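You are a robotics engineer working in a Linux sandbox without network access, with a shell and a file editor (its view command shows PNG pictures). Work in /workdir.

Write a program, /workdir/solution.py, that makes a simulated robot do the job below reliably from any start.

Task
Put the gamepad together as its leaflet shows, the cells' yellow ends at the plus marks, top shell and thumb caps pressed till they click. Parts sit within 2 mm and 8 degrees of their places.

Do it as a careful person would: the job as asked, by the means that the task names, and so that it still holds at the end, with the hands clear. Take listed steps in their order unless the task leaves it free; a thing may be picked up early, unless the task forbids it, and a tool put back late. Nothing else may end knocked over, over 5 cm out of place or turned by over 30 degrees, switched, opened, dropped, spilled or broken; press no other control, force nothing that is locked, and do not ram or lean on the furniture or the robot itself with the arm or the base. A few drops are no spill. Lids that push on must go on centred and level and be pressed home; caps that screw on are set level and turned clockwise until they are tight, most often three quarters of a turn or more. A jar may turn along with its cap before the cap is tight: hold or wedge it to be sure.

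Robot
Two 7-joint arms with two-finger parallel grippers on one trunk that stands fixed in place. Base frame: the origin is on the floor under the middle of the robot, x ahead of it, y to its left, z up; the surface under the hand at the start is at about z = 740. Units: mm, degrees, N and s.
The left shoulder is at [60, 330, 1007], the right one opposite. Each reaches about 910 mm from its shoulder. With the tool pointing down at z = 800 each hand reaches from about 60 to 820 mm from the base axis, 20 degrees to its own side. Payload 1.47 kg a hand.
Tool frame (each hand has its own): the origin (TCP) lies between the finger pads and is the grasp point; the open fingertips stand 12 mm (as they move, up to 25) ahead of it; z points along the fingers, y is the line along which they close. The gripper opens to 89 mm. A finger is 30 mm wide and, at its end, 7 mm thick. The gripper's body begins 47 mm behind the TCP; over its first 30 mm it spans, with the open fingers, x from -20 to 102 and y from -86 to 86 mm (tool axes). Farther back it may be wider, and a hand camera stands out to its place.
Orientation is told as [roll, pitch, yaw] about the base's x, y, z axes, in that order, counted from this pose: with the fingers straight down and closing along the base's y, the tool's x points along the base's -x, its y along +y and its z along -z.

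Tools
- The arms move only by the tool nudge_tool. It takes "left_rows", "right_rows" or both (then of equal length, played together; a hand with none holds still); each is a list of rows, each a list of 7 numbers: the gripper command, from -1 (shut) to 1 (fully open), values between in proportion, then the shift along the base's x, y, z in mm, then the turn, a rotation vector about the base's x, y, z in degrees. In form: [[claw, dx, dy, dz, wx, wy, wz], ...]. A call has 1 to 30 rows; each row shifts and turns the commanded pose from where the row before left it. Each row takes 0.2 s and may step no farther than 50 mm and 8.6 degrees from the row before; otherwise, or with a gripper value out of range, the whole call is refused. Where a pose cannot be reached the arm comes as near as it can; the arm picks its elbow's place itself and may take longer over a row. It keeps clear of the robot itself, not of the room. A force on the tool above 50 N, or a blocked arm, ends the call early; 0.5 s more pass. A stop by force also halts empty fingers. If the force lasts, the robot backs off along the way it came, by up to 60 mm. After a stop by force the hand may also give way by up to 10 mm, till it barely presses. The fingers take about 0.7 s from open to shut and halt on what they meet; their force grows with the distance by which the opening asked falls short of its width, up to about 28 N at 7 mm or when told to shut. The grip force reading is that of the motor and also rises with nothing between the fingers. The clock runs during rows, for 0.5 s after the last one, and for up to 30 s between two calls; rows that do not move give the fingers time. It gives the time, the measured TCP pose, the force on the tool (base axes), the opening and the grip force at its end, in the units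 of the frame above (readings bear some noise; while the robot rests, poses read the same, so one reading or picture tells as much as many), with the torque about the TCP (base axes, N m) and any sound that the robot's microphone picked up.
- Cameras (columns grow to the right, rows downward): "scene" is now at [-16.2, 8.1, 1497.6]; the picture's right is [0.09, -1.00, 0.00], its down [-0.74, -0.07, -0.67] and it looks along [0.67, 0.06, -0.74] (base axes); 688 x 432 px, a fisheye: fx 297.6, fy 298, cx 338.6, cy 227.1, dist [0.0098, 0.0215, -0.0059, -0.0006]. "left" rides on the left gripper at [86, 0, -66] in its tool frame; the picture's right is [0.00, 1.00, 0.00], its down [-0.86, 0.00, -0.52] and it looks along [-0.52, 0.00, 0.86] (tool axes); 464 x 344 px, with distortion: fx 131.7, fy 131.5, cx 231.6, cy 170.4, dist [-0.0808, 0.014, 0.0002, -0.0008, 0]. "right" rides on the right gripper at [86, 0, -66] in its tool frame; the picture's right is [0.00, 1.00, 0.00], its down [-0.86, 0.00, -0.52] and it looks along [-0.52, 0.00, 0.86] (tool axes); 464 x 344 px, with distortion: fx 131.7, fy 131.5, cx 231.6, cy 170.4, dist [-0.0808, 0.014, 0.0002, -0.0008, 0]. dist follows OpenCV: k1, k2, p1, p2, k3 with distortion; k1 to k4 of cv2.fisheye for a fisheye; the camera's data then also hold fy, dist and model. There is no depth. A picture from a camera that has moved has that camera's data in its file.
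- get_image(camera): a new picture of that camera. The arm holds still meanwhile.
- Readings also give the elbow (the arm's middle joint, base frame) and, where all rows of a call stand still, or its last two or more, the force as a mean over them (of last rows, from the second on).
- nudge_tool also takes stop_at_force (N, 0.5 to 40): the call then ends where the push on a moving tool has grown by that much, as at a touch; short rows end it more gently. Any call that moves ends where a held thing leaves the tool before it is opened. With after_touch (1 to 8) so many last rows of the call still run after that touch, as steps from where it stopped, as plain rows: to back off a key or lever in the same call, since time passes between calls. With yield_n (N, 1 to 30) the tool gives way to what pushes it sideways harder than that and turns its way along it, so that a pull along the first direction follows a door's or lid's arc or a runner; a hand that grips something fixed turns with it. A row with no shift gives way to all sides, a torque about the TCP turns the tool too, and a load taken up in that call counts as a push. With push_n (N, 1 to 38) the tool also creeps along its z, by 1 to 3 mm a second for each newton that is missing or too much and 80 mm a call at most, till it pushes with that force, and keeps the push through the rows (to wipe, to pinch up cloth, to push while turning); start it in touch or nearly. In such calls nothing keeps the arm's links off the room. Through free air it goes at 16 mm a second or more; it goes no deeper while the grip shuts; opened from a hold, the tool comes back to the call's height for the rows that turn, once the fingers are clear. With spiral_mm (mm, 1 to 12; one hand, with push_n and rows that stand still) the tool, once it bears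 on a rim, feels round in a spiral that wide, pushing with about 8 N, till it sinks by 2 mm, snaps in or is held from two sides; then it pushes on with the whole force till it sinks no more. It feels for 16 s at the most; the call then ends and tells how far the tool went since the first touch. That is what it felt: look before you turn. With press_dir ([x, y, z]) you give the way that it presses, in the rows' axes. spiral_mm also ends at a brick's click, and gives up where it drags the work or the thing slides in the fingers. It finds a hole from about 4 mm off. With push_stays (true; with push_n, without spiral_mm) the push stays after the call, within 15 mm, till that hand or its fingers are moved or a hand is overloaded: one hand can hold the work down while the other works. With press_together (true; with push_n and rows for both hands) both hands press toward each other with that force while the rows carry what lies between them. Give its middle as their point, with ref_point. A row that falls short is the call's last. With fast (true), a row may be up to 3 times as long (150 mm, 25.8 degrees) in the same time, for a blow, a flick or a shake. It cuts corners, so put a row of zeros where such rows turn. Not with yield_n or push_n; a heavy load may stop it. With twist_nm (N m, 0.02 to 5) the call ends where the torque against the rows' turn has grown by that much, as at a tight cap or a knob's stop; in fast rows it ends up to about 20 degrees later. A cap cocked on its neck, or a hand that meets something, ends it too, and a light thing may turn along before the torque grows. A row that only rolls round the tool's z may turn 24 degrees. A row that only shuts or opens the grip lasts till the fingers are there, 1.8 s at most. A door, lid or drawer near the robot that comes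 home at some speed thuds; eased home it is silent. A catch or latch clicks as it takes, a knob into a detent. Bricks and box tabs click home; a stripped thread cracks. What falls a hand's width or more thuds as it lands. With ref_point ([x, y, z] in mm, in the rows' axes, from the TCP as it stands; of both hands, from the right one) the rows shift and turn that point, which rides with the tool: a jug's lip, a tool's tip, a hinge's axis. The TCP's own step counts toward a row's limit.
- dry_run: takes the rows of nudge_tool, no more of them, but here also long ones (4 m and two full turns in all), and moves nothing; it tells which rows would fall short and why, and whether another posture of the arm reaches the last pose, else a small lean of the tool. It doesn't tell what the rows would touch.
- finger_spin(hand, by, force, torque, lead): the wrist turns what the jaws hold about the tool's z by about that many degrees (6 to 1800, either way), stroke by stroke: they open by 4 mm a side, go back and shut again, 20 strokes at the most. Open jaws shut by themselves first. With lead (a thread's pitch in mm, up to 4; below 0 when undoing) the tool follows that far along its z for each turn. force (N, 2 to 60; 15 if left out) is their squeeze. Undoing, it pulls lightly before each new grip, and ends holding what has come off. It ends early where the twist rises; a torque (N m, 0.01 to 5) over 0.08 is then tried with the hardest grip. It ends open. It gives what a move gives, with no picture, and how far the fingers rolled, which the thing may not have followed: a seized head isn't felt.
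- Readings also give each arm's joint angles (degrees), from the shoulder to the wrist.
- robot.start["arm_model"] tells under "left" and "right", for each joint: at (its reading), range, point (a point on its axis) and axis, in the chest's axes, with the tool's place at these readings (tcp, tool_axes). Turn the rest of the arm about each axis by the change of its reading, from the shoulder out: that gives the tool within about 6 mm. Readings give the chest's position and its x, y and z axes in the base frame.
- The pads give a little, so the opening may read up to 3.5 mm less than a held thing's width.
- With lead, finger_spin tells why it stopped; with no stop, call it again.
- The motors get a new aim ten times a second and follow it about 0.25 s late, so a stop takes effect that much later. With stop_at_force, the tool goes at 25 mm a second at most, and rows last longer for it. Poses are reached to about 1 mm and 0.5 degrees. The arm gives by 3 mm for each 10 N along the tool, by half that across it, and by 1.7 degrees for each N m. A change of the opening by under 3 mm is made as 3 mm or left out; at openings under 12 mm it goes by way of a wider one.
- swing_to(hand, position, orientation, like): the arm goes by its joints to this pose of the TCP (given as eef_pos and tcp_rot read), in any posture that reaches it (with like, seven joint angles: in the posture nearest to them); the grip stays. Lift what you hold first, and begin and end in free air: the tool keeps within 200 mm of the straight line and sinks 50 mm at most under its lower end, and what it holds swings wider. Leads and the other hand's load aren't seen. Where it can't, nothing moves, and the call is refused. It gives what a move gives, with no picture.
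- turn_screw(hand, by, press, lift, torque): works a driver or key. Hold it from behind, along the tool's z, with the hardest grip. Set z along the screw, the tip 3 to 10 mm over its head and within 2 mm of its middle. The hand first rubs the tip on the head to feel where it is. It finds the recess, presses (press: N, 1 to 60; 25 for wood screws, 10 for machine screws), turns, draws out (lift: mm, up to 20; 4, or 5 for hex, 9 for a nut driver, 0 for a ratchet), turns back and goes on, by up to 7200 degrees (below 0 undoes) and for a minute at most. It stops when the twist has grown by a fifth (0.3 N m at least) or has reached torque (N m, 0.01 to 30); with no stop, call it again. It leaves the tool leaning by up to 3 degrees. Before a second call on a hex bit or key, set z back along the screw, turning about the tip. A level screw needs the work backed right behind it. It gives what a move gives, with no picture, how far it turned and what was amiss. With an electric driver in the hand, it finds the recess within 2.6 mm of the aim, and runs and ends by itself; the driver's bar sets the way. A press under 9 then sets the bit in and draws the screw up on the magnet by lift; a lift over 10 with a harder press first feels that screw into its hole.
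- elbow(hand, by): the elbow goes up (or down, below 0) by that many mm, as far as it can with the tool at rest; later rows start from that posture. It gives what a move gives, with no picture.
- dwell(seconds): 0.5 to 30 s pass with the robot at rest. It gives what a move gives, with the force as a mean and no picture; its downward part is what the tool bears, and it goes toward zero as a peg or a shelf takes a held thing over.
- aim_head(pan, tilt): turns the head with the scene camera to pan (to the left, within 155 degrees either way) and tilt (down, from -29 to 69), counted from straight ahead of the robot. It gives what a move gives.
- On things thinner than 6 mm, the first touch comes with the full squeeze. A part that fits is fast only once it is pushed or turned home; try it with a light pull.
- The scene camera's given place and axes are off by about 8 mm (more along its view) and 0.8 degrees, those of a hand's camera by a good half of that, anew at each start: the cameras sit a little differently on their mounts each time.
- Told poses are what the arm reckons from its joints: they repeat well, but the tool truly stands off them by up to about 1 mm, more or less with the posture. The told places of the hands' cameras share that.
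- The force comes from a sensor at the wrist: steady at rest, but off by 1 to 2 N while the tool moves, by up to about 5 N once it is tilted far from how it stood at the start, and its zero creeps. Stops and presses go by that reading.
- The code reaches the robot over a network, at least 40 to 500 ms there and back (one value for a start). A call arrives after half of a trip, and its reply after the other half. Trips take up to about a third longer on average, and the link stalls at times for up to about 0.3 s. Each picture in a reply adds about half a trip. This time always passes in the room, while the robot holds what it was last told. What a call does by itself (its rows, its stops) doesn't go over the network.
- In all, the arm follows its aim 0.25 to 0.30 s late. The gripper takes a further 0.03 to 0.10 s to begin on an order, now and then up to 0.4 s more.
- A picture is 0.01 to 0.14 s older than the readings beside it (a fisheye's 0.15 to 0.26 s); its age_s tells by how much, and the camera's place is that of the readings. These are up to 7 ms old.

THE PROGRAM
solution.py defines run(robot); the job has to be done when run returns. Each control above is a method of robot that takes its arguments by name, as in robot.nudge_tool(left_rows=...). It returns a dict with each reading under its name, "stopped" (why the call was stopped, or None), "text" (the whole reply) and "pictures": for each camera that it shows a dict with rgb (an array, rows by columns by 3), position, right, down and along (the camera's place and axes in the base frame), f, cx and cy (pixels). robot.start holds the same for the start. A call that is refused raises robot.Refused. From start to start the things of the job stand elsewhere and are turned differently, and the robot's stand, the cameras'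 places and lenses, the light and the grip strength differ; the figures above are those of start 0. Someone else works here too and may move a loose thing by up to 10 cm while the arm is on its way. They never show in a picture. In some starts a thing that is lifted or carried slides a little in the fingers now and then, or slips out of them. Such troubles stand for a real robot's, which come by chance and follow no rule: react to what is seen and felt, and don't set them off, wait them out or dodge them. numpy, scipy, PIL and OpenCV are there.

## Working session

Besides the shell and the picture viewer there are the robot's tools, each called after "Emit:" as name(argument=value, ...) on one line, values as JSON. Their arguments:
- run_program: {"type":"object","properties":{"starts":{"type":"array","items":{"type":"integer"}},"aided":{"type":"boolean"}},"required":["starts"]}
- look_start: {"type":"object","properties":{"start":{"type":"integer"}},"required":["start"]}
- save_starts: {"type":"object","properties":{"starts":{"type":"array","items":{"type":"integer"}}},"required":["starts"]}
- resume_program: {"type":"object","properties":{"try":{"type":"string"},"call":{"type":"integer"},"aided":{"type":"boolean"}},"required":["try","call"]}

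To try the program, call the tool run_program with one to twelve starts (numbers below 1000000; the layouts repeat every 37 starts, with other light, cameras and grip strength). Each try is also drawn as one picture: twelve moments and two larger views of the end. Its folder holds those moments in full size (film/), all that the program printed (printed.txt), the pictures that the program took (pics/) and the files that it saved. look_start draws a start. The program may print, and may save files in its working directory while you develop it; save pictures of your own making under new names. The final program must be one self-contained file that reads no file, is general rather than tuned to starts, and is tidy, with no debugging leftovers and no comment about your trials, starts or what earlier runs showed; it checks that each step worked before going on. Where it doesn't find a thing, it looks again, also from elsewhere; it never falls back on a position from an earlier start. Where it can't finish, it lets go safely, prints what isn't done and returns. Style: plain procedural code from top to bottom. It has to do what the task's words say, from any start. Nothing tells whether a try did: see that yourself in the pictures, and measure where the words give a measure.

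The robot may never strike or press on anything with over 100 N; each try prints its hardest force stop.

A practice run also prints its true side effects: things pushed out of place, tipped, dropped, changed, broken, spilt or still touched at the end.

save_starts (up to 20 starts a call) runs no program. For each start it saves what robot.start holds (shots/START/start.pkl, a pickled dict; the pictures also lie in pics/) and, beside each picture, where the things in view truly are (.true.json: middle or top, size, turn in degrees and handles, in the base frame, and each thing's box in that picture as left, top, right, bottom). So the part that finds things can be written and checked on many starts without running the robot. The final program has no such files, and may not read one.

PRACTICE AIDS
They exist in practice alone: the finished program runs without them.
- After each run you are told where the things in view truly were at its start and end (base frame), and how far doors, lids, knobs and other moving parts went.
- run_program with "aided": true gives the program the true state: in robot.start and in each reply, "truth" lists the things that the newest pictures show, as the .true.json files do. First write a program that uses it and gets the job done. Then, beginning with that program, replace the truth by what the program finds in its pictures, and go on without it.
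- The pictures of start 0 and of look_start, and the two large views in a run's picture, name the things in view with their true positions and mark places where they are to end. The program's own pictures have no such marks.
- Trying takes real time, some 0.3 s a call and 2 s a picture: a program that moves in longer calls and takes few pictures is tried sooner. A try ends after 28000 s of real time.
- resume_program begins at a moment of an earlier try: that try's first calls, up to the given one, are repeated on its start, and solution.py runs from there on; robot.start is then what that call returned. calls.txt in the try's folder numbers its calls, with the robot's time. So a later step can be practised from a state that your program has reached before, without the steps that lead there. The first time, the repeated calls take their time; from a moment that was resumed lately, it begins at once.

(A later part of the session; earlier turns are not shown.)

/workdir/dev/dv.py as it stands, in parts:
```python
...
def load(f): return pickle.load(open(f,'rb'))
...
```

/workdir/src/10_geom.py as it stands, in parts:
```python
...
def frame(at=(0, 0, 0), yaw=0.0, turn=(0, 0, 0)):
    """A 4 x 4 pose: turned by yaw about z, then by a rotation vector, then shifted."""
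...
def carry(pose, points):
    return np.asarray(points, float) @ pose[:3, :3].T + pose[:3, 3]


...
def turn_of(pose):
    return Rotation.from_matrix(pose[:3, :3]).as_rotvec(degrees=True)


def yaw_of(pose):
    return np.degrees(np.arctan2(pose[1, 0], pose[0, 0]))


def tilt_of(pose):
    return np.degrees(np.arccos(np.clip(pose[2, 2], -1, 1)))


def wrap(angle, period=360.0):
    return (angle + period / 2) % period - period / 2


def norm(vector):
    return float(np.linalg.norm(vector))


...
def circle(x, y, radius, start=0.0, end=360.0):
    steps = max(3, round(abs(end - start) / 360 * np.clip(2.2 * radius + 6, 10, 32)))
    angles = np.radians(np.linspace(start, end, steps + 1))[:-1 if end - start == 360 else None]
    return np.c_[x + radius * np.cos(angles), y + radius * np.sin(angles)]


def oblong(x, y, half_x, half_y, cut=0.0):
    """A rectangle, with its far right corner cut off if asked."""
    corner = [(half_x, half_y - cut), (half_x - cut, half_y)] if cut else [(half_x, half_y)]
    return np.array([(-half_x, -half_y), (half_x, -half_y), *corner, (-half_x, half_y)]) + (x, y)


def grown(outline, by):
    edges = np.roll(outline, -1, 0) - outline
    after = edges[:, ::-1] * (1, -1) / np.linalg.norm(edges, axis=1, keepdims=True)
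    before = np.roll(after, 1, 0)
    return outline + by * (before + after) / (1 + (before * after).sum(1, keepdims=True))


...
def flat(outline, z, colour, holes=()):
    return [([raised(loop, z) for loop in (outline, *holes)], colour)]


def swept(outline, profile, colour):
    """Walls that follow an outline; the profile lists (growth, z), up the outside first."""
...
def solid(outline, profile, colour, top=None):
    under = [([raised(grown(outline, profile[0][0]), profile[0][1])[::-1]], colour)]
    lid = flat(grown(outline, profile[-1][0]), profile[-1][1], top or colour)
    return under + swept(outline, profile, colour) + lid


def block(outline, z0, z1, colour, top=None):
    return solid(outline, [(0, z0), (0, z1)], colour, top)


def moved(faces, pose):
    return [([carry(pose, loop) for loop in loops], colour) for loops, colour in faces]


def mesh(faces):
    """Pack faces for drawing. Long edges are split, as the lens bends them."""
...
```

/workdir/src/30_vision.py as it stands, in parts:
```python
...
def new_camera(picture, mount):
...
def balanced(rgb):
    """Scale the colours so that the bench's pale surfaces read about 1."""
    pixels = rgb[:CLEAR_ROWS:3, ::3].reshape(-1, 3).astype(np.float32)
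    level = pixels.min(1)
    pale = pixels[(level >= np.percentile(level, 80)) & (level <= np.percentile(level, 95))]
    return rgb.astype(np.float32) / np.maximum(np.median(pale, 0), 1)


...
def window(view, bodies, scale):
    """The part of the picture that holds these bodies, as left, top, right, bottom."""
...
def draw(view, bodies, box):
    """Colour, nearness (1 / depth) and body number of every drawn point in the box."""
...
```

View /workdir/dev/a.png

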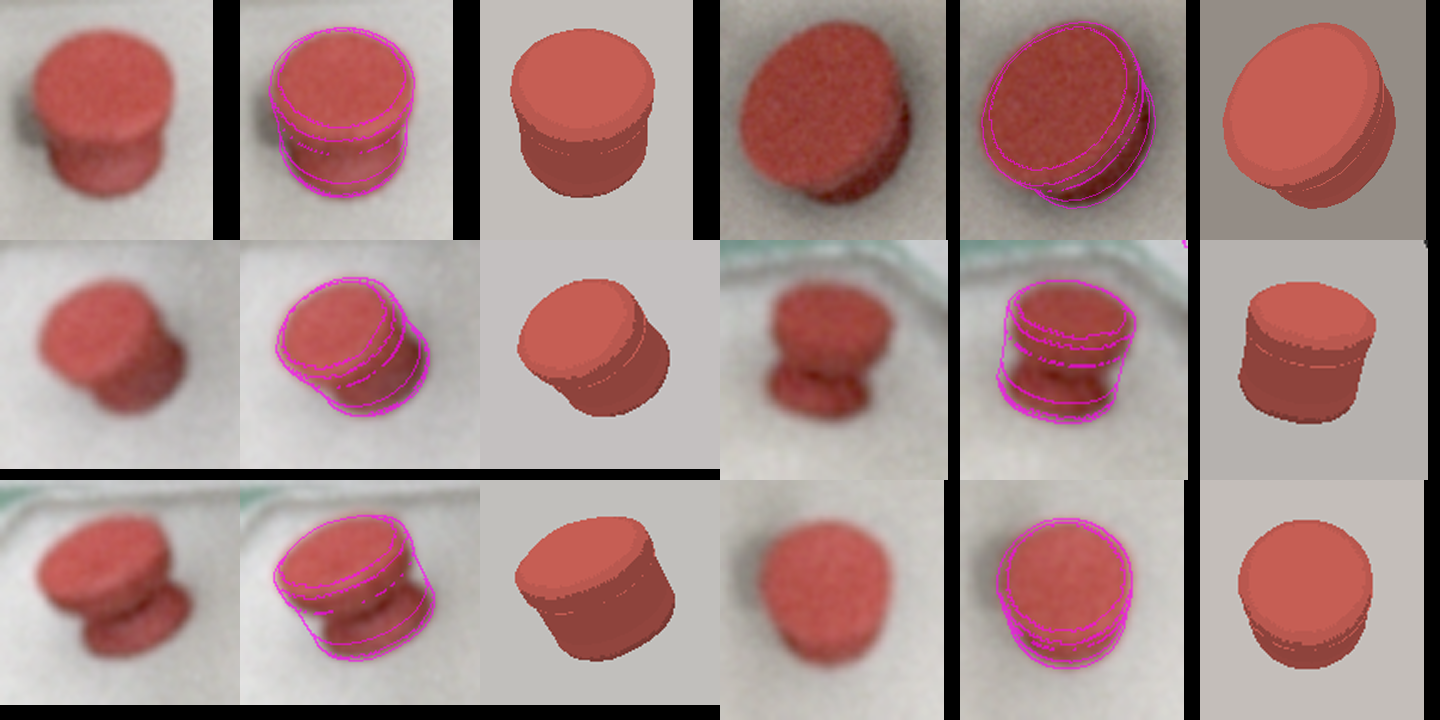

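```bash
cd /workdir && cat > src/20_models.py <<'E'


# ---------------------------------------------------------------- what the things look like
# Each thing's frame lies in its underside: x to the player's right, y away from the player.

PALE, WHITE, STEEL, GOLD = (0.98, 0.97, 0.94), (1.1, 1.1, 1.1), (1.0, 1.0, 1.0), (0.85, 0.62, 0.2)
SLATE, COAL, GREEN = (0.42, 0.44, 0.5), (0.22, 0.22, 0.24), (0.25, 0.5, 0.32)
TEAL, YELLOW, BLUE = (0.2, 0.62, 0.56), (1.0, 0.8, 0.22), (0.25, 0.42, 0.68)
ORANGE, RED, PURPLE = (0.85, 0.44, 0.22), (0.85, 0.27, 0.23), (0.47, 0.32, 0.68)
CROSS = ((1, 0), (0, 1), (-1, 0), (0, -1))
FLOOR, RIM, POSTS, BOARD_TOP = 3.0, 11.8, 14.7, 2.2


def shell_outline():
    half = np.vstack([circle(32.6, -20, 5.6, 90, 17), circle(58.07, -26.34, 18.42, 191, 366),
                      [(70.3, 12.3)], circle(61.07, 35.88, 8.55, 0, 90)])
    return np.vstack([half, half[::-1] * (-1, 1)])


def fixture_faces():
    faces = block(oblong(0, 1, 87.25, 56.6), -8, 0.3, PALE)
    for side in (-1, 1):
        for x, y in ((76.4, 22.4), (39.9, 50.75), (20.05, -20.85)):
            faces += solid(circle(side * x, y, 5.8), [(0, 0), (0, 7.2), (-0.8, 8.2)], COAL)
    return faces


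def lower_shell_faces():
    def ring(x, y, radius, top):
        return swept(circle(x, y, radius), [(1.9, FLOOR), (1.9, top), (0.3, top), (0, top - 1), (0, FLOOR)], SLATE)

    outline = shell_outline()
    faces = (swept(outline, [(0, 0), (0, RIM), (-2.3, RIM)], SLATE) + flat(grown(outline, -2.3), FLOOR, SLATE)
             + swept(outline, [(-2.3, RIM), (-2.3, FLOOR)], COAL) + ring(0, 1.7, 9.7, 7.1))
    for side in (-1, 1):
        faces += ring(side * 57.5, -26.45, 10.6, 8.9) + block(circle(side * 56.9, 35.6, 2.55), FLOOR, POSTS, SLATE)
        faces += block(circle(side * 52, 0.6, 4), FLOOR, POSTS, SLATE)
        faces += solid(circle(side * 52, 0.6, 1.63), [(0, POSTS), (0, 17.8), (-0.8, 20.3)], SLATE)
        slot = side * 27
        for end in (-1, 1):
            faces += block(oblong(slot + end * 23.5, 24.6, 0.66, 4.9), FLOOR, 10.7, SLATE, STEEL)
            for y in (17.7, 31.5):
                faces += block(oblong(slot + end * 15, y, 1.8, 1), FLOOR, 8.65, COAL, SLATE)
        for mark in ((slot + 18.9, 37, 2.2, 0.4), (slot + 18.9, 37, 0.4, 2.2), (slot + 21.7, 24.6, 1.2, 4.5)):
            faces += flat(oblong(*mark), FLOOR + 0.2, GOLD)
    return faces


def board_faces():
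    def walls(outline):
        return swept(outline, [(1.55, BOARD_TOP), (1.55, 6.05), (0.4, 6.05), (0, 5.9), (0, BOARD_TOP)], WHITE)

    face = BOARD_TOP + 0.3
    faces = block(oblong(0, 0, 64.7, 24.9), 0, BOARD_TOP, GREEN) + walls(oblong(0, 15.9, 16.45, 5.05))
    faces += walls(oblong(-49, 8, 13.55, 13.55)) + walls(oblong(49, 8, 14, 14, 4.8))
    for x in (-10, 0, 10):
        faces += flat(circle(x, 15.9, 3), face, GOLD)
    for side in (-1, 1):
        faces += walls(oblong(side * 19, -11.3, 12.6, 11.25, 6.4))
        faces += flat(circle(side * 52, -15, 2.15), face, (0.1, 0.15, 0.1))
        for x, y in CROSS:
            faces += flat(circle(side * 49 + 8 * x, 8 + 8 * y, 3), face, GOLD)
        for strip in range(-2, 3):
            faces += flat(oblong(side * 19.85 + 2.5 * strip, -11.15, 0.7, 6), face, GOLD)
        for x, y in ((26, 13.85), (41, -17)):
            faces += block(oblong(side * x, y, 3.45, 3.45), BOARD_TOP, 3.5, COAL)
    return faces


def speaker_faces():
    return (solid(circle(0, 0, 8.95), [(0, 0), (0, 8.65), (-0.7, 9.35)], ORANGE)
            + flat(circle(0, 0, 6.6), 9.45, (0.26, 0.26, 0.28)))


def motor_faces():
    return (block(circle(0, 0, 10.1), 0, 12.9, (1.35, 1.35, 1.3), (0.75, 0.72, 0.68))
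            + block(circle(0, 0, 8.25, -12.75, 192.75), 14.65, 19.6, (0.8, 0.58, 0.13)))


def cell_faces():
    faces = (block(circle(0, 0, 5.15), -21.5, 9.2, BLUE) + block(circle(0, 0, 5.15), 9.2, 21.2, YELLOW)
             + block(circle(0, 0, 1.8), 21.2, 22.2, STEEL))
    return moved(faces, frame((0, 0, 5.15), turn=(0, 90, 0)))


def stick_faces():
    return (block(oblong(0, 0, 11.9, 10.4, 6), 0, 2.8, (0.17, 0.26, 0.5))
            + block(oblong(-1.2, -0.1, 6.5, 6.5), 2.8, 14.55, (1.1, 0.95, 0.85), (0.85, 0.72, 0.65))
            + flat(circle(-1.2, -0.1, 5.5), 14.65, (0.3, 0.2, 0.2))
            + block(oblong(-9.15, -0.1, 1.45, 4.4), 2.8, 13.75, TEAL)
            + block(oblong(-1.2, 7.85, 4.4, 1.45), 2.8, 13.75, TEAL)
            + block(oblong(7.3, -0.1, 2.2, 4.05), 2.8, 7.6, (0.25, 0.35, 0.45))
            + block(oblong(-1.2, -0.1, 1.15, 1.3), 14.55, 22.6, (0.36, 0.32, 0.32)))


def direction_pad_faces():
    return (block(oblong(0, 0, 12.85, 12.85), 0, 1.8, (0.27, 0.27, 0.28))
            + block(circle(0, 0, 11.2), 1.8, 17.4, (0.3, 0.3, 0.31))
            + block(oblong(0, 0, 10.85, 3.5), 17.4, 20.15, (0.47, 0.48, 0.53))
            + block(oblong(0, 0, 3.5, 10.85), 17.4, 20.15, (0.47, 0.48, 0.53)))


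def button_pad_faces():
    faces = block(oblong(0, 0, 13.45, 13.45, 3.9), 0, 2.05, (0.8, 0.8, 0.8))
    for (x, y), colour in zip(CROSS, ((1.0, 0.5, 0.2), TEAL, YELLOW, (0.3, 0.48, 0.8))):
        faces += solid(circle(8.45 * x, 8.45 * y, 4.05), [(0, 2.05), (0, 18.55), (-0.8, 20.45)], colour)
    return faces


def menu_strip_faces():
    faces = block(oblong(0, 0, 15.85, 4.35), 0, 1.7, PURPLE) + block(oblong(0, 0, 12.5, 3), 1.7, 16.25, PURPLE)
    for x in (-10, 0, 10):
        faces += block(circle(x, 0, 2.7), 16.25, 18.6, PURPLE)
    return faces


def top_shell_faces():
    holes = [circle(-48.95, 23.45, 12.65), circle(-19, 4.5, 9.6), circle(19, 4.5, 9.6),
             np.vstack([circle(11.2, 31.4, 3.9, -90, 90), circle(-11.2, 31.4, 3.9, 90, 270)])]
    holes += [circle(48.95 + 8.55 * x, 23.45 + 8.55 * y, 4.9) for x, y in CROSS]
    faces = swept(shell_outline(), [(0.15, 0), (0.15, 20.9), (-0.25, 21.9)], WHITE)
    faces += flat(grown(shell_outline(), -0.25), 21.9, WHITE, holes)
    for hole in holes:
        faces += swept(hole, [(0, 21.9), (0, 19.9)], (0.9, 0.9, 0.9)) + flat(hole, 19.9, (0.15, 0.2, 0.15))
    return faces


def thumb_cap_faces():
    profile = [(-0.7, 0), (-0.7, 1.2), (-2, 3), (-4.5, 4.5), (-4.5, 9.5), (0, 10.6), (0, 13.5), (-1.15, 14.6)]
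    return solid(circle(0, 0, 8.95), profile, RED)


def finger_faces():
    """One finger, with its tip at z = 0 and its pad in the plane y = 0."""
    return block(oblong(0, 3.3, 14.5, 3.3), 0.8, 42, COAL) + block(oblong(0, 10, 9, 3.4), 10, 42, COAL)
E
cat > src/40_motion.py <<'E'


# ---------------------------------------------------------------- moving the hands
# A hand's pose here has z up when the fingers point down; they close along its y, its camera is at -x.

SIDE = {"left": 1, "right": -1}
UPRIGHT = np.diag([-1.0, 1.0, -1.0, 1.0])
FULL_STRETCH = 644.0


def order(rig, control, **arguments):
    reply = getattr(rig.robot, control)(**arguments)
    if "left_eef_pos" in reply:
        rig.reading = reply
    return reply


def hand_pose(rig, hand):
    pose = frame(rig.reading[hand + "_eef_pos"])
    pose[:3, :3] = Rotation.from_euler("xyz", rig.reading[hand + "_tcp_rot"], degrees=True).as_matrix()
    return pose


def opening(rig, hand):
    return rig.reading[hand + "_grip_width"]


def tip_drop(width):
    """How far the fingertips stand ahead of the TCP at this opening."""
    return float(np.interp(width, (0, 10, 18, 24, 35, 55, 70, 88.5), (24.4, 25.1, 25.3, 25, 24.5, 22.1, 18.7, 12.4)))


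def tip_corners(width):
    return np.array([(x, side * (width / 2 + y), -tip_drop(width))
                     for x in (-14, 14) for y in (0, 7) for side in (-1, 1)])


def from_shoulder(hand, point):
    return np.asarray(point[:3], float) - (60, 330 * SIDE[hand], 1007)


def bearing(hand, point):
    offset = from_shoulder(hand, point)
    return np.degrees(np.arctan2(offset[1], offset[0]))


def stretch(hand, pose):
    """How far the arm has to stretch, from the shoulder to the wrist, for this pose."""
    wrist = from_shoulder(hand, pose[:3, 3] + 246.7 * pose[:3, 2])
    along = wrist @ pose[:3, 2]
    return np.hypot(along, norm(wrist - along * pose[:3, 2]) - 76)


def lean_and_yaw(pose):
    axis = np.cross((0, 0, 1), pose[:3, 2])
    lean = axis / max(norm(axis), 1e-9) * tilt_of(pose)
    return lean, yaw_of(frame(turn=-lean) @ pose)


def twist(hand, pose):
    """The wrist's turn from its middle. It can't pass 180 degrees, where the camera faces the shoulder."""
    return wrap(lean_and_yaw(pose)[1] - bearing(hand, pose[:3, 3]) - 180)


def reachable(hand, pose):
    return stretch(hand, pose) <= FULL_STRETCH and abs(twist(hand, pose)) <= 155


def within_reach(hand, pose):
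    """The pose, leant back about the TCP as far as the arm needs."""
    outward = np.radians(bearing(hand, pose[:3, 3]))
    for lean in range(0, 26):
        leant = frame(turn=lean * np.array([np.sin(outward), -np.cos(outward), 0])) @ pose
        leant[:3, 3] = pose[:3, 3]
        if stretch(hand, leant) <= FULL_STRETCH - 2:
            break
    return leant


def shifted(pose, x=0.0, y=0.0, z=0.0):
    return frame((x, y, z)) @ pose


def send(rig, hand, rows, **options):
    rows = [[rig.claw[hand], *map(float, row)] for row in rows]
    for first in range(0, len(rows), 30):
        reply = order(rig, "nudge_tool", **{hand + "_rows": rows[first:first + 30]}, **options)
        if reply["stopped"]:
            return reply["stopped"]
    return None


def move(rig, hand, *goals, step=40.0, **options):
    """Go through these poses in straight lines. Gives the reason if the robot stopped early."""
    rows, last = [], hand_pose(rig, hand)
    for goal in goals:
        ends = [np.r_[pose[:3, 3], lean_and_yaw(pose)[0], bearing(hand, pose[:3, 3]) + 180 + twist(hand, pose)]
                for pose in (last, goal)]
        change = ends[1] - ends[0]
        count = int(max(norm(change[:3]) / step, norm(change[3:]) / 8)) + 1
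        for share in np.arange(1, count + 1) / count:
            now = ends[0] + share * change
            pose = frame(now[:3], now[6], now[3:6])
            rows.append([*(pose[:3, 3] - last[:3, 3]), *turn_of(pose @ inv(last))])
            last = pose
    return send(rig, hand, rows + [[0] * 6] * ("stop_at_force" not in options), **options)


def settle(rig, hand, goal, within=0.2):
    """Close in on a pose, as the joints stick a little. Tells whether the hand got near it."""
    for _ in range(6):
        now = hand_pose(rig, hand)
        miss = norm(carry(goal, (0, 0, -25)) - carry(now, (0, 0, -25)))
        if miss <= within and norm(turn_of(goal @ inv(now))) <= within:
            break
        if move(rig, hand, goal):
            return False
    return miss <= 1.5


def set_claw(rig, hand, width):
    rig.claw[hand] = float(np.clip(width / 44.5 - 1, -1, 1))


def grip(rig, hand, width):
    set_claw(rig, hand, width)
    send(rig, hand, [[0] * 6])
    return opening(rig, hand)
E
cat runs/008_start2/calls.txt | head -30; python3 - <<'E'
import pickle
d=pickle.load(open('/workdir/shots/2/start.pkl','rb'))
print({k:(v if k not in('pictures','arm_model','text') else '..') for k,v in d.items()})
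p=d['pictures']['left'];print({k:v for k,v in p.items() if k!='rgb'})
E
```

```text
1 6.1 s swing_to
2 8.6 s swing_to
3 10.9 s nudge_tool
4 12.8 s nudge_tool
5 14.2 s nudge_tool
6 15.5 s nudge_tool
7 15.8 s get_image
8 18.6 s nudge_tool
9 19.9 s nudge_tool
10 21.0 s nudge_tool
11 23.1 s nudge_tool
12 24.5 s dwell
13 24.8 s get_image
14 26.6 s nudge_tool
15 28.7 s nudge_tool
16 30.2 s nudge_tool
17 31.6 s dwell
18 32.0 s get_image
19 33.6 s nudge_tool
20 34.9 s nudge_tool
21 37.4 s nudge_tool
22 40.6 s nudge_tool
23 42.4 s nudge_tool
24 43.6 s nudge_tool
25 45.1 s nudge_tool
26 47.1 s nudge_tool
27 48.4 s nudge_tool
28 49.7 s nudge_tool
29 50.1 s get_image
30 52.5 s nudge_tool
{'stopped': None, 'text': '..', 'time_s': 0.0, 'left_eef_pos': [434.5, 158.5, 990.4], 'left_tcp_rot': [-0.1, -0.1, 0.3], 'left_wrist_force': [0.0, 0.0, 0.0], 'left_wrist_torque': [0.0, 0.0, 0.0], 'left_grip_width': 88.8, 'left_grasp_force': 0.1, 'left_joint angles': [39.2, -12.3, -13.6, 125.7, -3.0, 66.1, -152.6], 'left_elbow': [58.1, 347.1, 1304.1], 'right_eef_pos': [397.2, -237.3, 1061.7], 'right_tcp_rot': [0.0, 0.0, 0.0], 'right_wrist_force': [0.0, 0.0, 0.0], 'right_wrist_torque': [0.0, 0.0, 0.0], 'right_grip_width': 88.8, 'right_grasp_force': 0.1, 'right_joint angles': [75.7, -39.0, -43.4, 124.2, -25.7, 86.7, -139.0], 'right_elbow': [56.9, -488.9, 1258.9], 'chest position': [0.1, -0.1, 1006.9], 'chest axes': [[1.0, 0.0004, 0.0], [-0.0004, 1.0, 0.0], [0.0, 0.0, 1.0]], 'head pan, tilt': [0.4, 51.1], 'pictures': '..', 'arm_model': '..'}
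{'position': array([ 347.6,  157.8, 1057. ]), 'right': array([-0.0048,  1.    , -0.0018]), 'down': array([0.8554, 0.005 , 0.518 ]), 'along': array([ 0.518 ,  0.0009, -0.8554]), 'f': 131.7, 'cx': 231.6, 'cy': 170.4, 'fy': 131.5, 'dist': array([-0.0808,  0.014 ,  0.0002, -0.0008,  0.    ]), 'model': 'radial', 'age_s': 0.026}
```

```bash
cd /workdir && cat > src/25_parts.py <<'E'


# ---------------------------------------------------------------- the parts and their places

def kind(faces, hold=(0, 0, 0), width=0.0, jaws=(0, 180), lowest=0.0, period=360):
    """hold: where the fingertips' middle goes; jaws: the hand's yaws that suit; both in the part's frame.

    lowest: how low the fingertips may go beside the seat. period: the turn after which it looks the same.
    """
    return dict(mesh=mesh(faces), hold=hold, width=width, jaws=jaws, lowest=lowest, period=period)


KINDS = {
    "fixture": kind(fixture_faces()),
    "lower shell": kind(lower_shell_faces()),
    "speaker": kind(speaker_faces(), (0, 2, 3.2), 18, (90, 270), 9.4, period=0),
    "motor": kind(motor_faces(), (0, 0, 6.5), 20, lowest=12.6),
    "cell": kind(cell_faces(), (0, 0, 2.6), 10.4, lowest=9.4),
    "board": kind(board_faces(), (0, 0, -3.5), 49.5, lowest=12.6),
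    "stick module": kind(stick_faces(), (0, 1.35, 5.5), 16),
    "direction pad": kind(direction_pad_faces(), (0, 0, 7), 22.5, period=90),
    "menu strip": kind(menu_strip_faces(), (0, 0, 7), 6, period=180),
    "button pad": kind(button_pad_faces(), (0, 0, 8), 20, (45, 135, 225, 315)),
    "top shell": kind(top_shell_faces(), (0, 15, 7), 59),
    "thumb cap": kind(thumb_cap_faces(), (0, 0, 7), 18, period=0),
}
FINGER = mesh(finger_faces())

# The leaflet's steps: name, kind, what it goes on, and where on that.
STEPS = (
    ("speaker", "speaker", "lower shell", (0, 1.7, FLOOR)),
    ("left motor", "motor", "lower shell", (-57.5, -26.45, FLOOR)),
    ("right motor", "motor", "lower shell", (57.5, -26.45, FLOOR)),
    ("left cell", "cell", "lower shell", (-27, 24.6, FLOOR)),
    ("right cell", "cell", "lower shell", (27, 24.6, FLOOR)),
    ("board", "board", "lower shell", (0, 15.6, POSTS)),
    ("left stick", "stick module", "board", (-19, -11.25, BOARD_TOP)),
    ("right stick", "stick module", "board", (19, -11.25, BOARD_TOP)),
    ("direction pad", "direction pad", "board", (-49, 8, BOARD_TOP)),
    ("menu strip", "menu strip", "board", (0, 15.9, BOARD_TOP)),
    ("button pad", "button pad", "board", (49, 8, BOARD_TOP)),
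    ("top shell", "top shell", "lower shell", (0, 0, RIM)),
    ("left cap", "thumb cap", "top shell", (-19, 4.5, 18)),
    ("right cap", "thumb cap", "top shell", (19, 4.5, 18)),
)


def new_thing(name, pose):
    return dict(KINDS[name], kind=name, pose=pose, hand=None)
E
cat > dev/hooks.py <<'E'


# ================= dev hooks
import pickle, time as _time
np.set_printoptions(precision=2, suppress=True, linewidth=200)
_N=[0];_T0=_time.time()
def P(pose): return f"[{pose[0,3]:.2f} {pose[1,3]:.2f} {pose[2,3]:.2f} | {lean_and_yaw(pose)[0][0]:.2f} {lean_and_yaw(pose)[0][1]:.2f} {lean_and_yaw(pose)[1]:.2f}]"
def overlay(view,bodies,n=1):
    box=window(view,bodies[:n],1)
    if box is None: return []
    col,near,own=draw(view,bodies+view['fingers'],box)
    im=cv2.resize(view['image'][box[1]:box[3],box[0]:box[2]],None,fx=3,fy=3,interpolation=cv2.INTER_CUBIC)
    g=lambda x:(255*np.clip(x/1.25,0,1)**.65).astype('u1')[...,::-1].copy()
    e=np.zeros(own.shape,bool);e[:,1:]|=np.abs(col[:,1:,1]-col[:,:-1,1])>.02;e[1:]|=np.abs(col[1:,:,1]-col[:-1,:,1])>.02
    a=g(im);b=a.copy();b[e]=(b[e]*.4+np.array([255,0,255])*.6)
    return [np.hstack([a[::-1,::-1],b[::-1,::-1]])]
_fit=fit
def fit(views,loose,scenery=(),**k):
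    b0=[b['pose'].copy() for b,_ in loose];t=_time.process_time()
    pk=lambda b:dict(kind=b.get('kind'),pose=b['pose'].copy(),hand=b['hand'])
    rec=dict(views=[dict(hand=v['hand'],pic=v['pic'],tool=v['tool'],mount=v['camera']['mount'].copy(),width=v['width']) for v in views],loose=[(pk(b),s) for b,s in loose],scenery=[pk(b) for b in scenery],k=k,truth=views[-1].get('truth'))
    a=_fit(views,loose,scenery,**k);_N[0]+=1
    if DEBUG_FITS or not k.get('quiet'):
        pickle.dump(rec,open(f'fit{_N[0]:03d}.pkl','wb'))
        print(f"   fit{_N[0]:03d} {np.round(a,2)} {_time.process_time()-t:.1f}s",*[f"{b.get('kind')} {P(b['pose'])} d{np.r_[(inv(p)@b['pose'])[:3,3],turn_of(inv(p)@b['pose'])].round(1)}" for (b,_),p in zip(loose,b0)])
    return a
DEBUG_FITS=True
_look=look;_PIC=[0]
def look(rig,hand):
    v=_look(rig,hand);v['pic']=_LAST['pic'];v['width']=opening(rig,hand);v['truth']=_LAST.get('truth');return v
_order=order;_LAST={};_CALLS=[0]
def order(rig,control,**k):
    r=_order(rig,control,**k);_CALLS[0]+=1
    if control=='get_image':
        _LAST['pic']=r['pictures'][k['camera']];_LAST['truth']=r.get('truth')
    if r.get('stopped'): print(f'   call {_CALLS[0]} stopped:',r['stopped'][:110])
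    for l in r.get('text','').split('\n'):
        if any(w in l.lower() for w in('sound','heard','click','thud')): print(f'   call {_CALLS[0]} TEXT',l[:300])
    return r
E
cat > build.py <<'E'
import sys,glob
parts=[f for f in sorted(glob.glob('/workdir/src/*.py'))]+['/workdir/dev/'+a+'.py' for a in sys.argv[1:]]
open('/workdir/solution.py','w').write(''.join(open(f).read() for f in parts))
import py_compile;py_compile.compile('/workdir/solution.py',doraise=True)
E
cat > src/50_sight.py <<'E'


# ---------------------------------------------------------------- looking with the hand cameras

def camera_pose(picture):
    pose = frame(picture["position"])
    pose[:3, :3] = Rotation.from_matrix(np.c_[picture["right"], picture["down"], picture["along"]]).as_matrix()
    return pose


def look(rig, hand):
    picture = order(rig, "get_image", camera=hand)["pictures"][hand]
    width = opening(rig, hand)
    fingers = [dict(mesh=FINGER, hand=hand, pose=frame(yaw=yaw) @ frame((0, width / 2, -tip_drop(width))))
               for yaw in (0, 180)]
    return dict(hand=hand, image=balanced(picture["rgb"]), tool=hand_pose(rig, hand),
                camera=rig.camera[hand], fingers=fingers)


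def viewpoint(rig, hand, point, yaw, height, back=0.0):
    """The hand's pose that puts its camera this high over the point and this far back from it."""
    return within_reach(hand, frame(point, yaw) @ frame((-back, 0, height) - rig.camera[hand]["mount"][:3, 3]))


def scenery(rig, *subjects):
    """The other known things that may hide part of the subjects."""
    near = [subject["pose"][:3, 3] for subject in subjects if not subject["hand"]]
    return [thing for thing in rig.things.values() if all(thing is not subject for subject in subjects)
            and not thing["hand"] and any(norm(thing["pose"][:3, 3] - point) < 110 for point in near)]


def feel_down(rig, hand, depth, force=4.0):
    """Go slowly straight down. Tells whether the hand met something on the way."""
    count = int(depth / 1.0) + 1
    return bool(send(rig, hand, [[0, 0, -depth / count, 0, 0, 0]] * count, stop_at_force=force))


def calibrate(rig, hand):
    """Find where the camera truly sits, from views of the lower shell and a touch on its fixture."""
    lower, fixture = rig.things["lower shell"], rig.things["fixture"]
    middle, views = lower["pose"][:3, 3], []
    set_claw(rig, hand, 89)
    for yaw, back in ((-90, 15), (180, 70), (180, 5), (90, 75), (90, 15)):
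        move(rig, hand, viewpoint(rig, hand, middle, yaw * SIDE[hand], 135, back))
        views.append(look(rig, hand))
    level = (20, 20, 0, 0.3, 0.3, 10)
    fit(views, [(lower, level), (fixture, level)], scales=(4, 2), mount=(6, 6, 8, 1, 1, 1))
    spot = frame(carry(fixture["pose"], (0, -42, tip_drop(0))), 90 * SIDE[hand])
    set_claw(rig, hand, 0)
    move(rig, hand, shifted(spot, z=35), shifted(spot, z=7))
    touched = feel_down(rig, hand, 16, force=3.0)
    rise = hand_pose(rig, hand)[2, 3] - spot[2, 3]
    print("   touch", touched, rise, rig.reading[hand + "_wrist_force"])
    move(rig, hand, shifted(spot, z=45))
    if touched:
        for thing in rig.things.values():
            thing["pose"] = shifted(thing["pose"], z=rise)
    level = (2, 2, 0, 0.3, 0.3, 2)
    return fit(views, [(lower, level), (fixture, level)], mount=(3, 3, 3, 1, 1, 1))
E
cat > src/70_job.py <<'E'


# ---------------------------------------------------------------- the job

POSTURE = {"left": [40, 20, 0, 90, 0, 70, -50], "right": [20, 10, 0, 110, 0, 60, -70]}
TRAVEL = 850.0


def park(rig, hand):
    now = hand_pose(rig, hand)
    move(rig, hand, shifted(now, z=max(TRAVEL + 20 - now[2, 3], 0)), frame((400, 340 * SIDE[hand], 900), 90 * SIDE[hand]))


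def hold_pose(part, jaws):
    """The hand's pose in the part's frame."""
    return frame(part["hold"], jaws) @ frame((0, 0, tip_drop(part["width"])))


def pick(rig, hand, part, seat):
    jaws = min(part["jaws"], key=lambda jaws: sum(twist(hand, pose @ hold_pose(part, jaws)) ** 2 for pose in (part["pose"], seat)))
    height = part["mesh"]["points"][:, 2].max()
    grasp = part["pose"] @ hold_pose(part, jaws)
    set_claw(rig, hand, part["width"] + 10)
    big = part["width"] > 40
    eye = viewpoint(rig, hand, part["pose"][:3, 3], yaw_of(grasp), 150 if big else 135, 20 if big else 0)
    now = hand_pose(rig, hand)
    move(rig, hand, shifted(now, z=max(eye[2, 3] - now[2, 3], 0)), eye)
    views = [look(rig, hand)]
    spin = 10 if part["period"] else 0
    fit(views, [(part, (6, 6, 0, 0, 0, spin))], scenery(rig, part))
    grasp = part["pose"] @ hold_pose(part, jaws)
    hover = shifted(grasp, z=height - part["hold"][2] + 6)
    move(rig, hand, shifted(hover, z=eye[2, 3] - hover[2, 3]), hover)
    views.append(look(rig, hand))
    fit(views, [(part, (2, 2, 1, 0, 0, spin))], scenery(rig, part), scales=(1,))
    grasp = part["pose"] @ hold_pose(part, jaws)
    move(rig, hand, shifted(grasp, z=2), step=5, stop_at_force=5)
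    settle(rig, hand, shifted(grasp, z=2))
    feel_down(rig, hand, hand_pose(rig, hand)[2, 3] - grasp[2, 3])
    print("   at grasp", P(inv(grasp) @ hand_pose(rig, hand)), rig.reading[hand + "_wrist_force"])
    width = grip(rig, hand, 0)
    print("   gripped", width, P(inv(grasp) @ hand_pose(rig, hand)), rig.reading[hand + "_wrist_force"])
    part["pose"], part["hand"] = inv(hand_pose(rig, hand)) @ part["pose"], hand
    return not move(rig, hand, shifted(grasp, z=32), step=15)


def place(rig, hand, part, host, place):
    spin = 3 if part["period"] else 0
    def goal():
        return host["pose"] @ frame(place) @ inv(part["pose"])
    over = 14 if part["kind"] != "top shell" else 32
    now = hand_pose(rig, hand)
    top = max(now[2, 3], goal()[2, 3] + 32)
    if move(rig, hand, shifted(now, z=top - now[2, 3]), shifted(goal(), z=top - goal()[2, 3]), shifted(goal(), z=over)):
        return False
    view = look(rig, hand)
    fit([view], [(host, (2, 2, 0.5, 0.1, 0.1, 1))], scenery(rig, host) + [part])
    fit([view], [(part, (0.4, 1, 0.8, 1.5, 1.5, spin))], scenery(rig, host) + [host])
    target = goal()
    tips = carry(inv(host["pose"]) @ target, tip_corners(part["width"]))[:, 2].min()
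    drop = max(part["lowest"] - tips, -0.7)
    clear = {"speaker": 5.5, "motor": 7.5, "cell": 9, "board": 7, "top shell": 8, "thumb cap": 12}.get(part["kind"], 5.5)
    settle(rig, hand, shifted(target, z=clear))
    met = feel_down(rig, hand, hand_pose(rig, hand)[2, 3] - target[2, 3] - drop)
    print("   placed", met, "drop", round(drop, 1), P(inv(target) @ hand_pose(rig, hand)), rig.reading[hand + "_wrist_force"], opening(rig, hand))
    if part["kind"] == "thumb cap":
        reply = order(rig, "nudge_tool", **{hand + "_rows": [[-1, 0, 0, 0, 0, 0, 0]] * 8}, push_n=18)
        print(reply["text"])
        print("   pushed", P(inv(target) @ hand_pose(rig, hand)))
    part["pose"], part["hand"] = shifted(hand_pose(rig, hand) @ part["pose"], z=-drop), None
    grip(rig, hand, opening(rig, hand) + 6)
    move(rig, hand, shifted(target, z=30), step=15)
    views = [look(rig, hand)]
    move(rig, hand, viewpoint(rig, hand, part["pose"][:3, 3], yaw_of(target), hand_pose(rig, hand)[2, 3] + 70 - part["pose"][2, 3], 10))
    views.append(look(rig, hand))
    fit(views, [(host, (2, 2, 0.5, 0.1, 0.1, 1))], scenery(rig, host))
    fit(views, [(part, (2, 2, 2, 3, 3, spin))], scenery(rig, part))
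    print("   RESULT", P(inv(host["pose"] @ frame(place)) @ part["pose"]))
    return True
E
cat > dev/aided.py <<'E'
from types import SimpleNamespace
NAMES={'speaker':'speaker','motor':'rumble motor','cell':'battery cell','board':'gamepad board','stick module':'plug-in stick module','direction pad':'direction pad','menu strip':'menu key strip','button pad':'button pad','top shell':'top shell','thumb cap':'red thumb cap','lower shell':'lower shell'}
def tpose(t): return frame((*t['centre'][:2],t['foot_top_z'][0]),t['yaw'])
def run(robot):
    rig=SimpleNamespace(robot=robot,reading=robot.start,claw={'left':1.,'right':1.},camera={},things={})
    for h in SIDE:
        p=robot.start['pictures'][h];rig.camera[h]=new_camera(p,inv(hand_pose(rig,h))@camera_pose(p))
    truth=[]
    for h in SIDE:
        order(rig,'swing_to',hand=h,position=[520,200*SIDE[h],920],orientation=[0,0,90*SIDE[h]],like=POSTURE[h])
    for h in SIDE:
        move(rig,h,frame((600,150*SIDE[h],930),90*SIDE[h]))
        for t in look(rig,h)['truth']:
            if not any(t['name']==u['name'] and t['centre']==u['centre'] for u in truth): truth.append(t)
        park(rig,h)
    def take(kind):
        c=sorted([t for t in truth if t['name']==NAMES[kind]],key=lambda t:-t['centre'][1]);truth.remove(c[0]);return tpose(c[0])
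    rig.things['lower shell']=new_thing('lower shell',take('lower shell'))
    rig.things['fixture']=new_thing('fixture',rig.things['lower shell']['pose'].copy())
    for name,kd,host,pl in STEPS: rig.things[name]=new_thing(kd,take(kd))
    active=None
    for i,(name,kd,host,pl) in enumerate(STEPS):
        hand='left' if i<6 else 'right'
        if hand!=active:
            if active: park(rig,active)
            active=hand;m0=rig.camera[hand]['mount'].copy();print('CAL',hand,calibrate(rig,hand),P(inv(m0)@rig.camera[hand]['mount']))
        print('STEP',name,'call',_CALLS[0],'t',rig.reading['time_s'],'real',round(_time.time()-_T0))
        part=rig.things[name]
        if not pick(rig,hand,part,rig.things[host]['pose']@frame(pl)) or not place(rig,hand,part,rig.things[host],pl):
            print('FAILED');part['hand']=None;continue
        if kd=='top shell':
            spot=frame(carry(part['pose'],(0,18,22+tip_drop(0))),-90);set_claw(rig,hand,0)
            move(rig,hand,shifted(spot,z=25),shifted(spot,z=6));feel_down(rig,hand,12)
            print('  touch',P(hand_pose(rig,hand)))
            r=order(rig,'nudge_tool',**{hand+'_rows':[[-1,0,0,0,0,0,0]]*10},push_n=30);print(r['text'])
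            move(rig,hand,shifted(spot,z=30));part['pose']=rig.things[host]['pose']@frame(pl)
    park(rig,active)
E
python3 build.py hooks aided
```

```text
(no output)
```

Emit:
run_program(starts=[2], aided=true)

```text
start 2: the program ran to its end; ended at 654 s after 434 calls; force stops 0; side effects: none; picture: runs/009_start2/film.png
truly, at the start (base frame, mm): rumble motor middle [618.0, 226.0, 754.0], turned -78.0 degrees; battery cell middle [556.0, 187.0, 749.0], turned -78.0 degrees; rumble motor middle [628.0, 176.0, 754.0], turned -78.0 degrees; battery cell middle [517.0, 178.0, 749.0], turned -78.0 degrees; speaker middle [590.0, 194.0, 749.0], turned -78.0 degrees; gamepad board middle [712.0, 176.0, 755.0], turned -90.0 degrees; plug-in stick module middle [645.0, -174.0, 756.0], turned -85.0 degrees; plug-in stick module middle [649.0, -228.0, 756.0], turned -85.0 degrees; direction pad middle [523.0, -184.0, 754.0], turned -85.0 degrees; button pad middle [527.0, -238.0, 755.0], turned -85.0 degrees; menu key strip middle [585.0, -206.0, 754.0], turned -85.0 degrees; top shell middle [673.0, -9.0, 751.0], turned -102.0 degrees; red thumb cap middle [709.0, -170.0, 751.0], turned -85.0 degrees; red thumb cap middle [713.0, -222.0, 751.0], turned -85.0 degrees; inner parts tray middle [568.0, 189.0, 744.0], turned -78.0 degrees; lower shell middle [530.0, -20.0, 758.0], turned -90.0 degrees
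truly, at the end (base frame, mm): rumble motor middle [505.0, 38.0, 761.0], turned -96.0 degrees; rumble motor middle [504.0, -76.0, 761.0], turned -93.0 degrees; gamepad board middle [547.0, -19.0, 766.0], turned -90.0 degrees; top shell middle [531.0, -19.0, 772.0], turned -89.0 degrees; green plug middle [491.0, -325.0, 746.0], turned -180.0 degrees; yellow plug middle [534.0, -325.0, 746.0], turned -180.0 degrees; red plug middle [577.0, -325.0, 746.0], turned -180.0 degrees; blue plug middle [620.0, -325.0, 746.0], turned -180.0 degrees; inner parts tray middle [568.0, 189.0, 744.0], turned -78.0 degrees; keys tray middle [619.0, -203.0, 744.0], turned -85.0 degrees; stick jig middle [738.0, -432.0, 785.0], turned -90.0 degrees; lower shell middle [531.0, -19.0, 758.0], turned -90.0 degrees; board rest middle [711.0, 177.0, 746.0], turned -90.0 degrees; drift logger middle [738.0, -598.0, 773.0], turned -90.0 degrees
.0, -150.0]
chest position: [-0.3, -0.2, 1007.1]
chest axes: [[1.0, 0.0, 0.0004], [0.0, 1.0, 0.0001], [-0.0004, -0.0001, 1.0]]
head pan, tilt: [0.4, 51.1]
   pushed [-1.61 1.92 6.61 | 0.87 0.38 0.09]
   fit081 0.83 0.6s top shell [530.37 -18.99 764.76 | 0.87 0.03 -89.38] d[-0.8  1.6  0.9  0.8 -0.4  0.1]
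   fit082 0.64 0.6s thumb cap [533.63 -4.25 784.21 | 10.50 -4.65 -89.60] d[ 4.8 -2.3 -5.2  4.7  8.8 -0.1]
   RESULT [4.00 -1.08 1.22 | 4.77 9.59 -0.18]
STEP right cap call 404 t 605.7 real 811
   fit083 0.85 0.0s thumb cap [712.29 -222.45 745.12 | 0.00 0.00 -85.00] d[ 0.4 -0.7  0.   0.   0.   0. ]
   fit084 0.8 0.0s thumb cap [712.24 -222.48 745.50 | 0.00 0.00 -85.00] d[ 0.  -0.1  0.4  0.   0.   0. ]
   at grasp [-0.14 0.47 -0.00 | 0.20 -0.00 -0.00] [-0.6, 0.1, 0.5]
   gripped 18.1 [-0.14 0.47 -0.00 | 0.20 -0.00 -0.10] [-0.7, 0.2, 0.5]
   fit085 0.79 0.3s top shell [530.34 -19.01 765.17 | 0.91 -0.32 -89.45] d[ 0.  -0.   0.4  0.3  0.  -0.1]
   fit086 0.36 0.2s thumb cap [0.36 -0.30 -30.96 | -1.07 0.45 0.09] d[ 0.2  0.3  1.3 -0.9  0.5 -0. ]
   call 427 stopped: stopped in row 8 (right hand): the force on the tool changed by as much as was asked; the commanded pose now l
   placed True drop -0.7 [-0.50 0.11 7.14 | 0.00 -0.26 -0.15] [-0.9, 0.1, 1.4] 18.1
   call 428 TEXT heard: snap
time_s: 643.6
left_eef_pos: [399.6, 340.1, 899.9]
left_tcp_rot: [-0.1, -0.2, 90.1]
left_wrist_force: [-0.2, 0.2, 0.2]
left_mean force: [-0.2, 0.14, 0.21]
left_wrist_torque: [-0.02, -0.02, 0.01]
left_grip_width: 54.8
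left_grasp_force: 0.2
left_joint angles: [-24.5, -21.8, 22.5, 148.7, 10.1, 52.0, -99.7]
left_elbow: [10.1, 284.9, 1296.8]
right_eef_pos: [535.8, -36.4, 813.7]
right_tcp_rot: [1.6, 0.2, -89.7]
right_wrist_force: [-5.2, -2.9, 17.7]
right_mean force: [-3.65, -1.99, 12.96]
right_wrist_torque: [-0.16, 0.11, 0.01]
right_grip_width: 18.1
right_grasp_force: 27.6
right_joint angles: [8.9, 29.5, 25.4, 107.3, -18.1, 45.6, -46.4]
right_elbow: [240.0, -279.0, 1238.8]
right joints allow a turn about the tool's z of: [270.0, -150.0]
chest position: [-0.4, -0.1, 1007.1]
chest axes: [[1.0, 0.0, 0.0004], [0.0, 1.0, 0.0001], [-0.0004, -0.0001, 1.0]]
head pan, tilt: [0.4, 51.1]
heard: snap
   pushed [-1.73 1.35 -0.20 | 0.20 -0.26 -0.15]
   fit087 0.8 0.4s top shell [530.22 -19.27 765.32 | 0.60 -0.44 -89.47] d[ 0.3 -0.1  0.2  0.1 -0.3 -0. ]
   fit088 0.77 0.5s thumb cap [535.61 -36.01 784.09 | 0.17 -1.57 -89.59] d[-0.7 -0.7  0.6  1.  -0.5  0. ]
   RESULT [-2.41 0.89 0.91 | 1.13 -0.44 -0.11]
```

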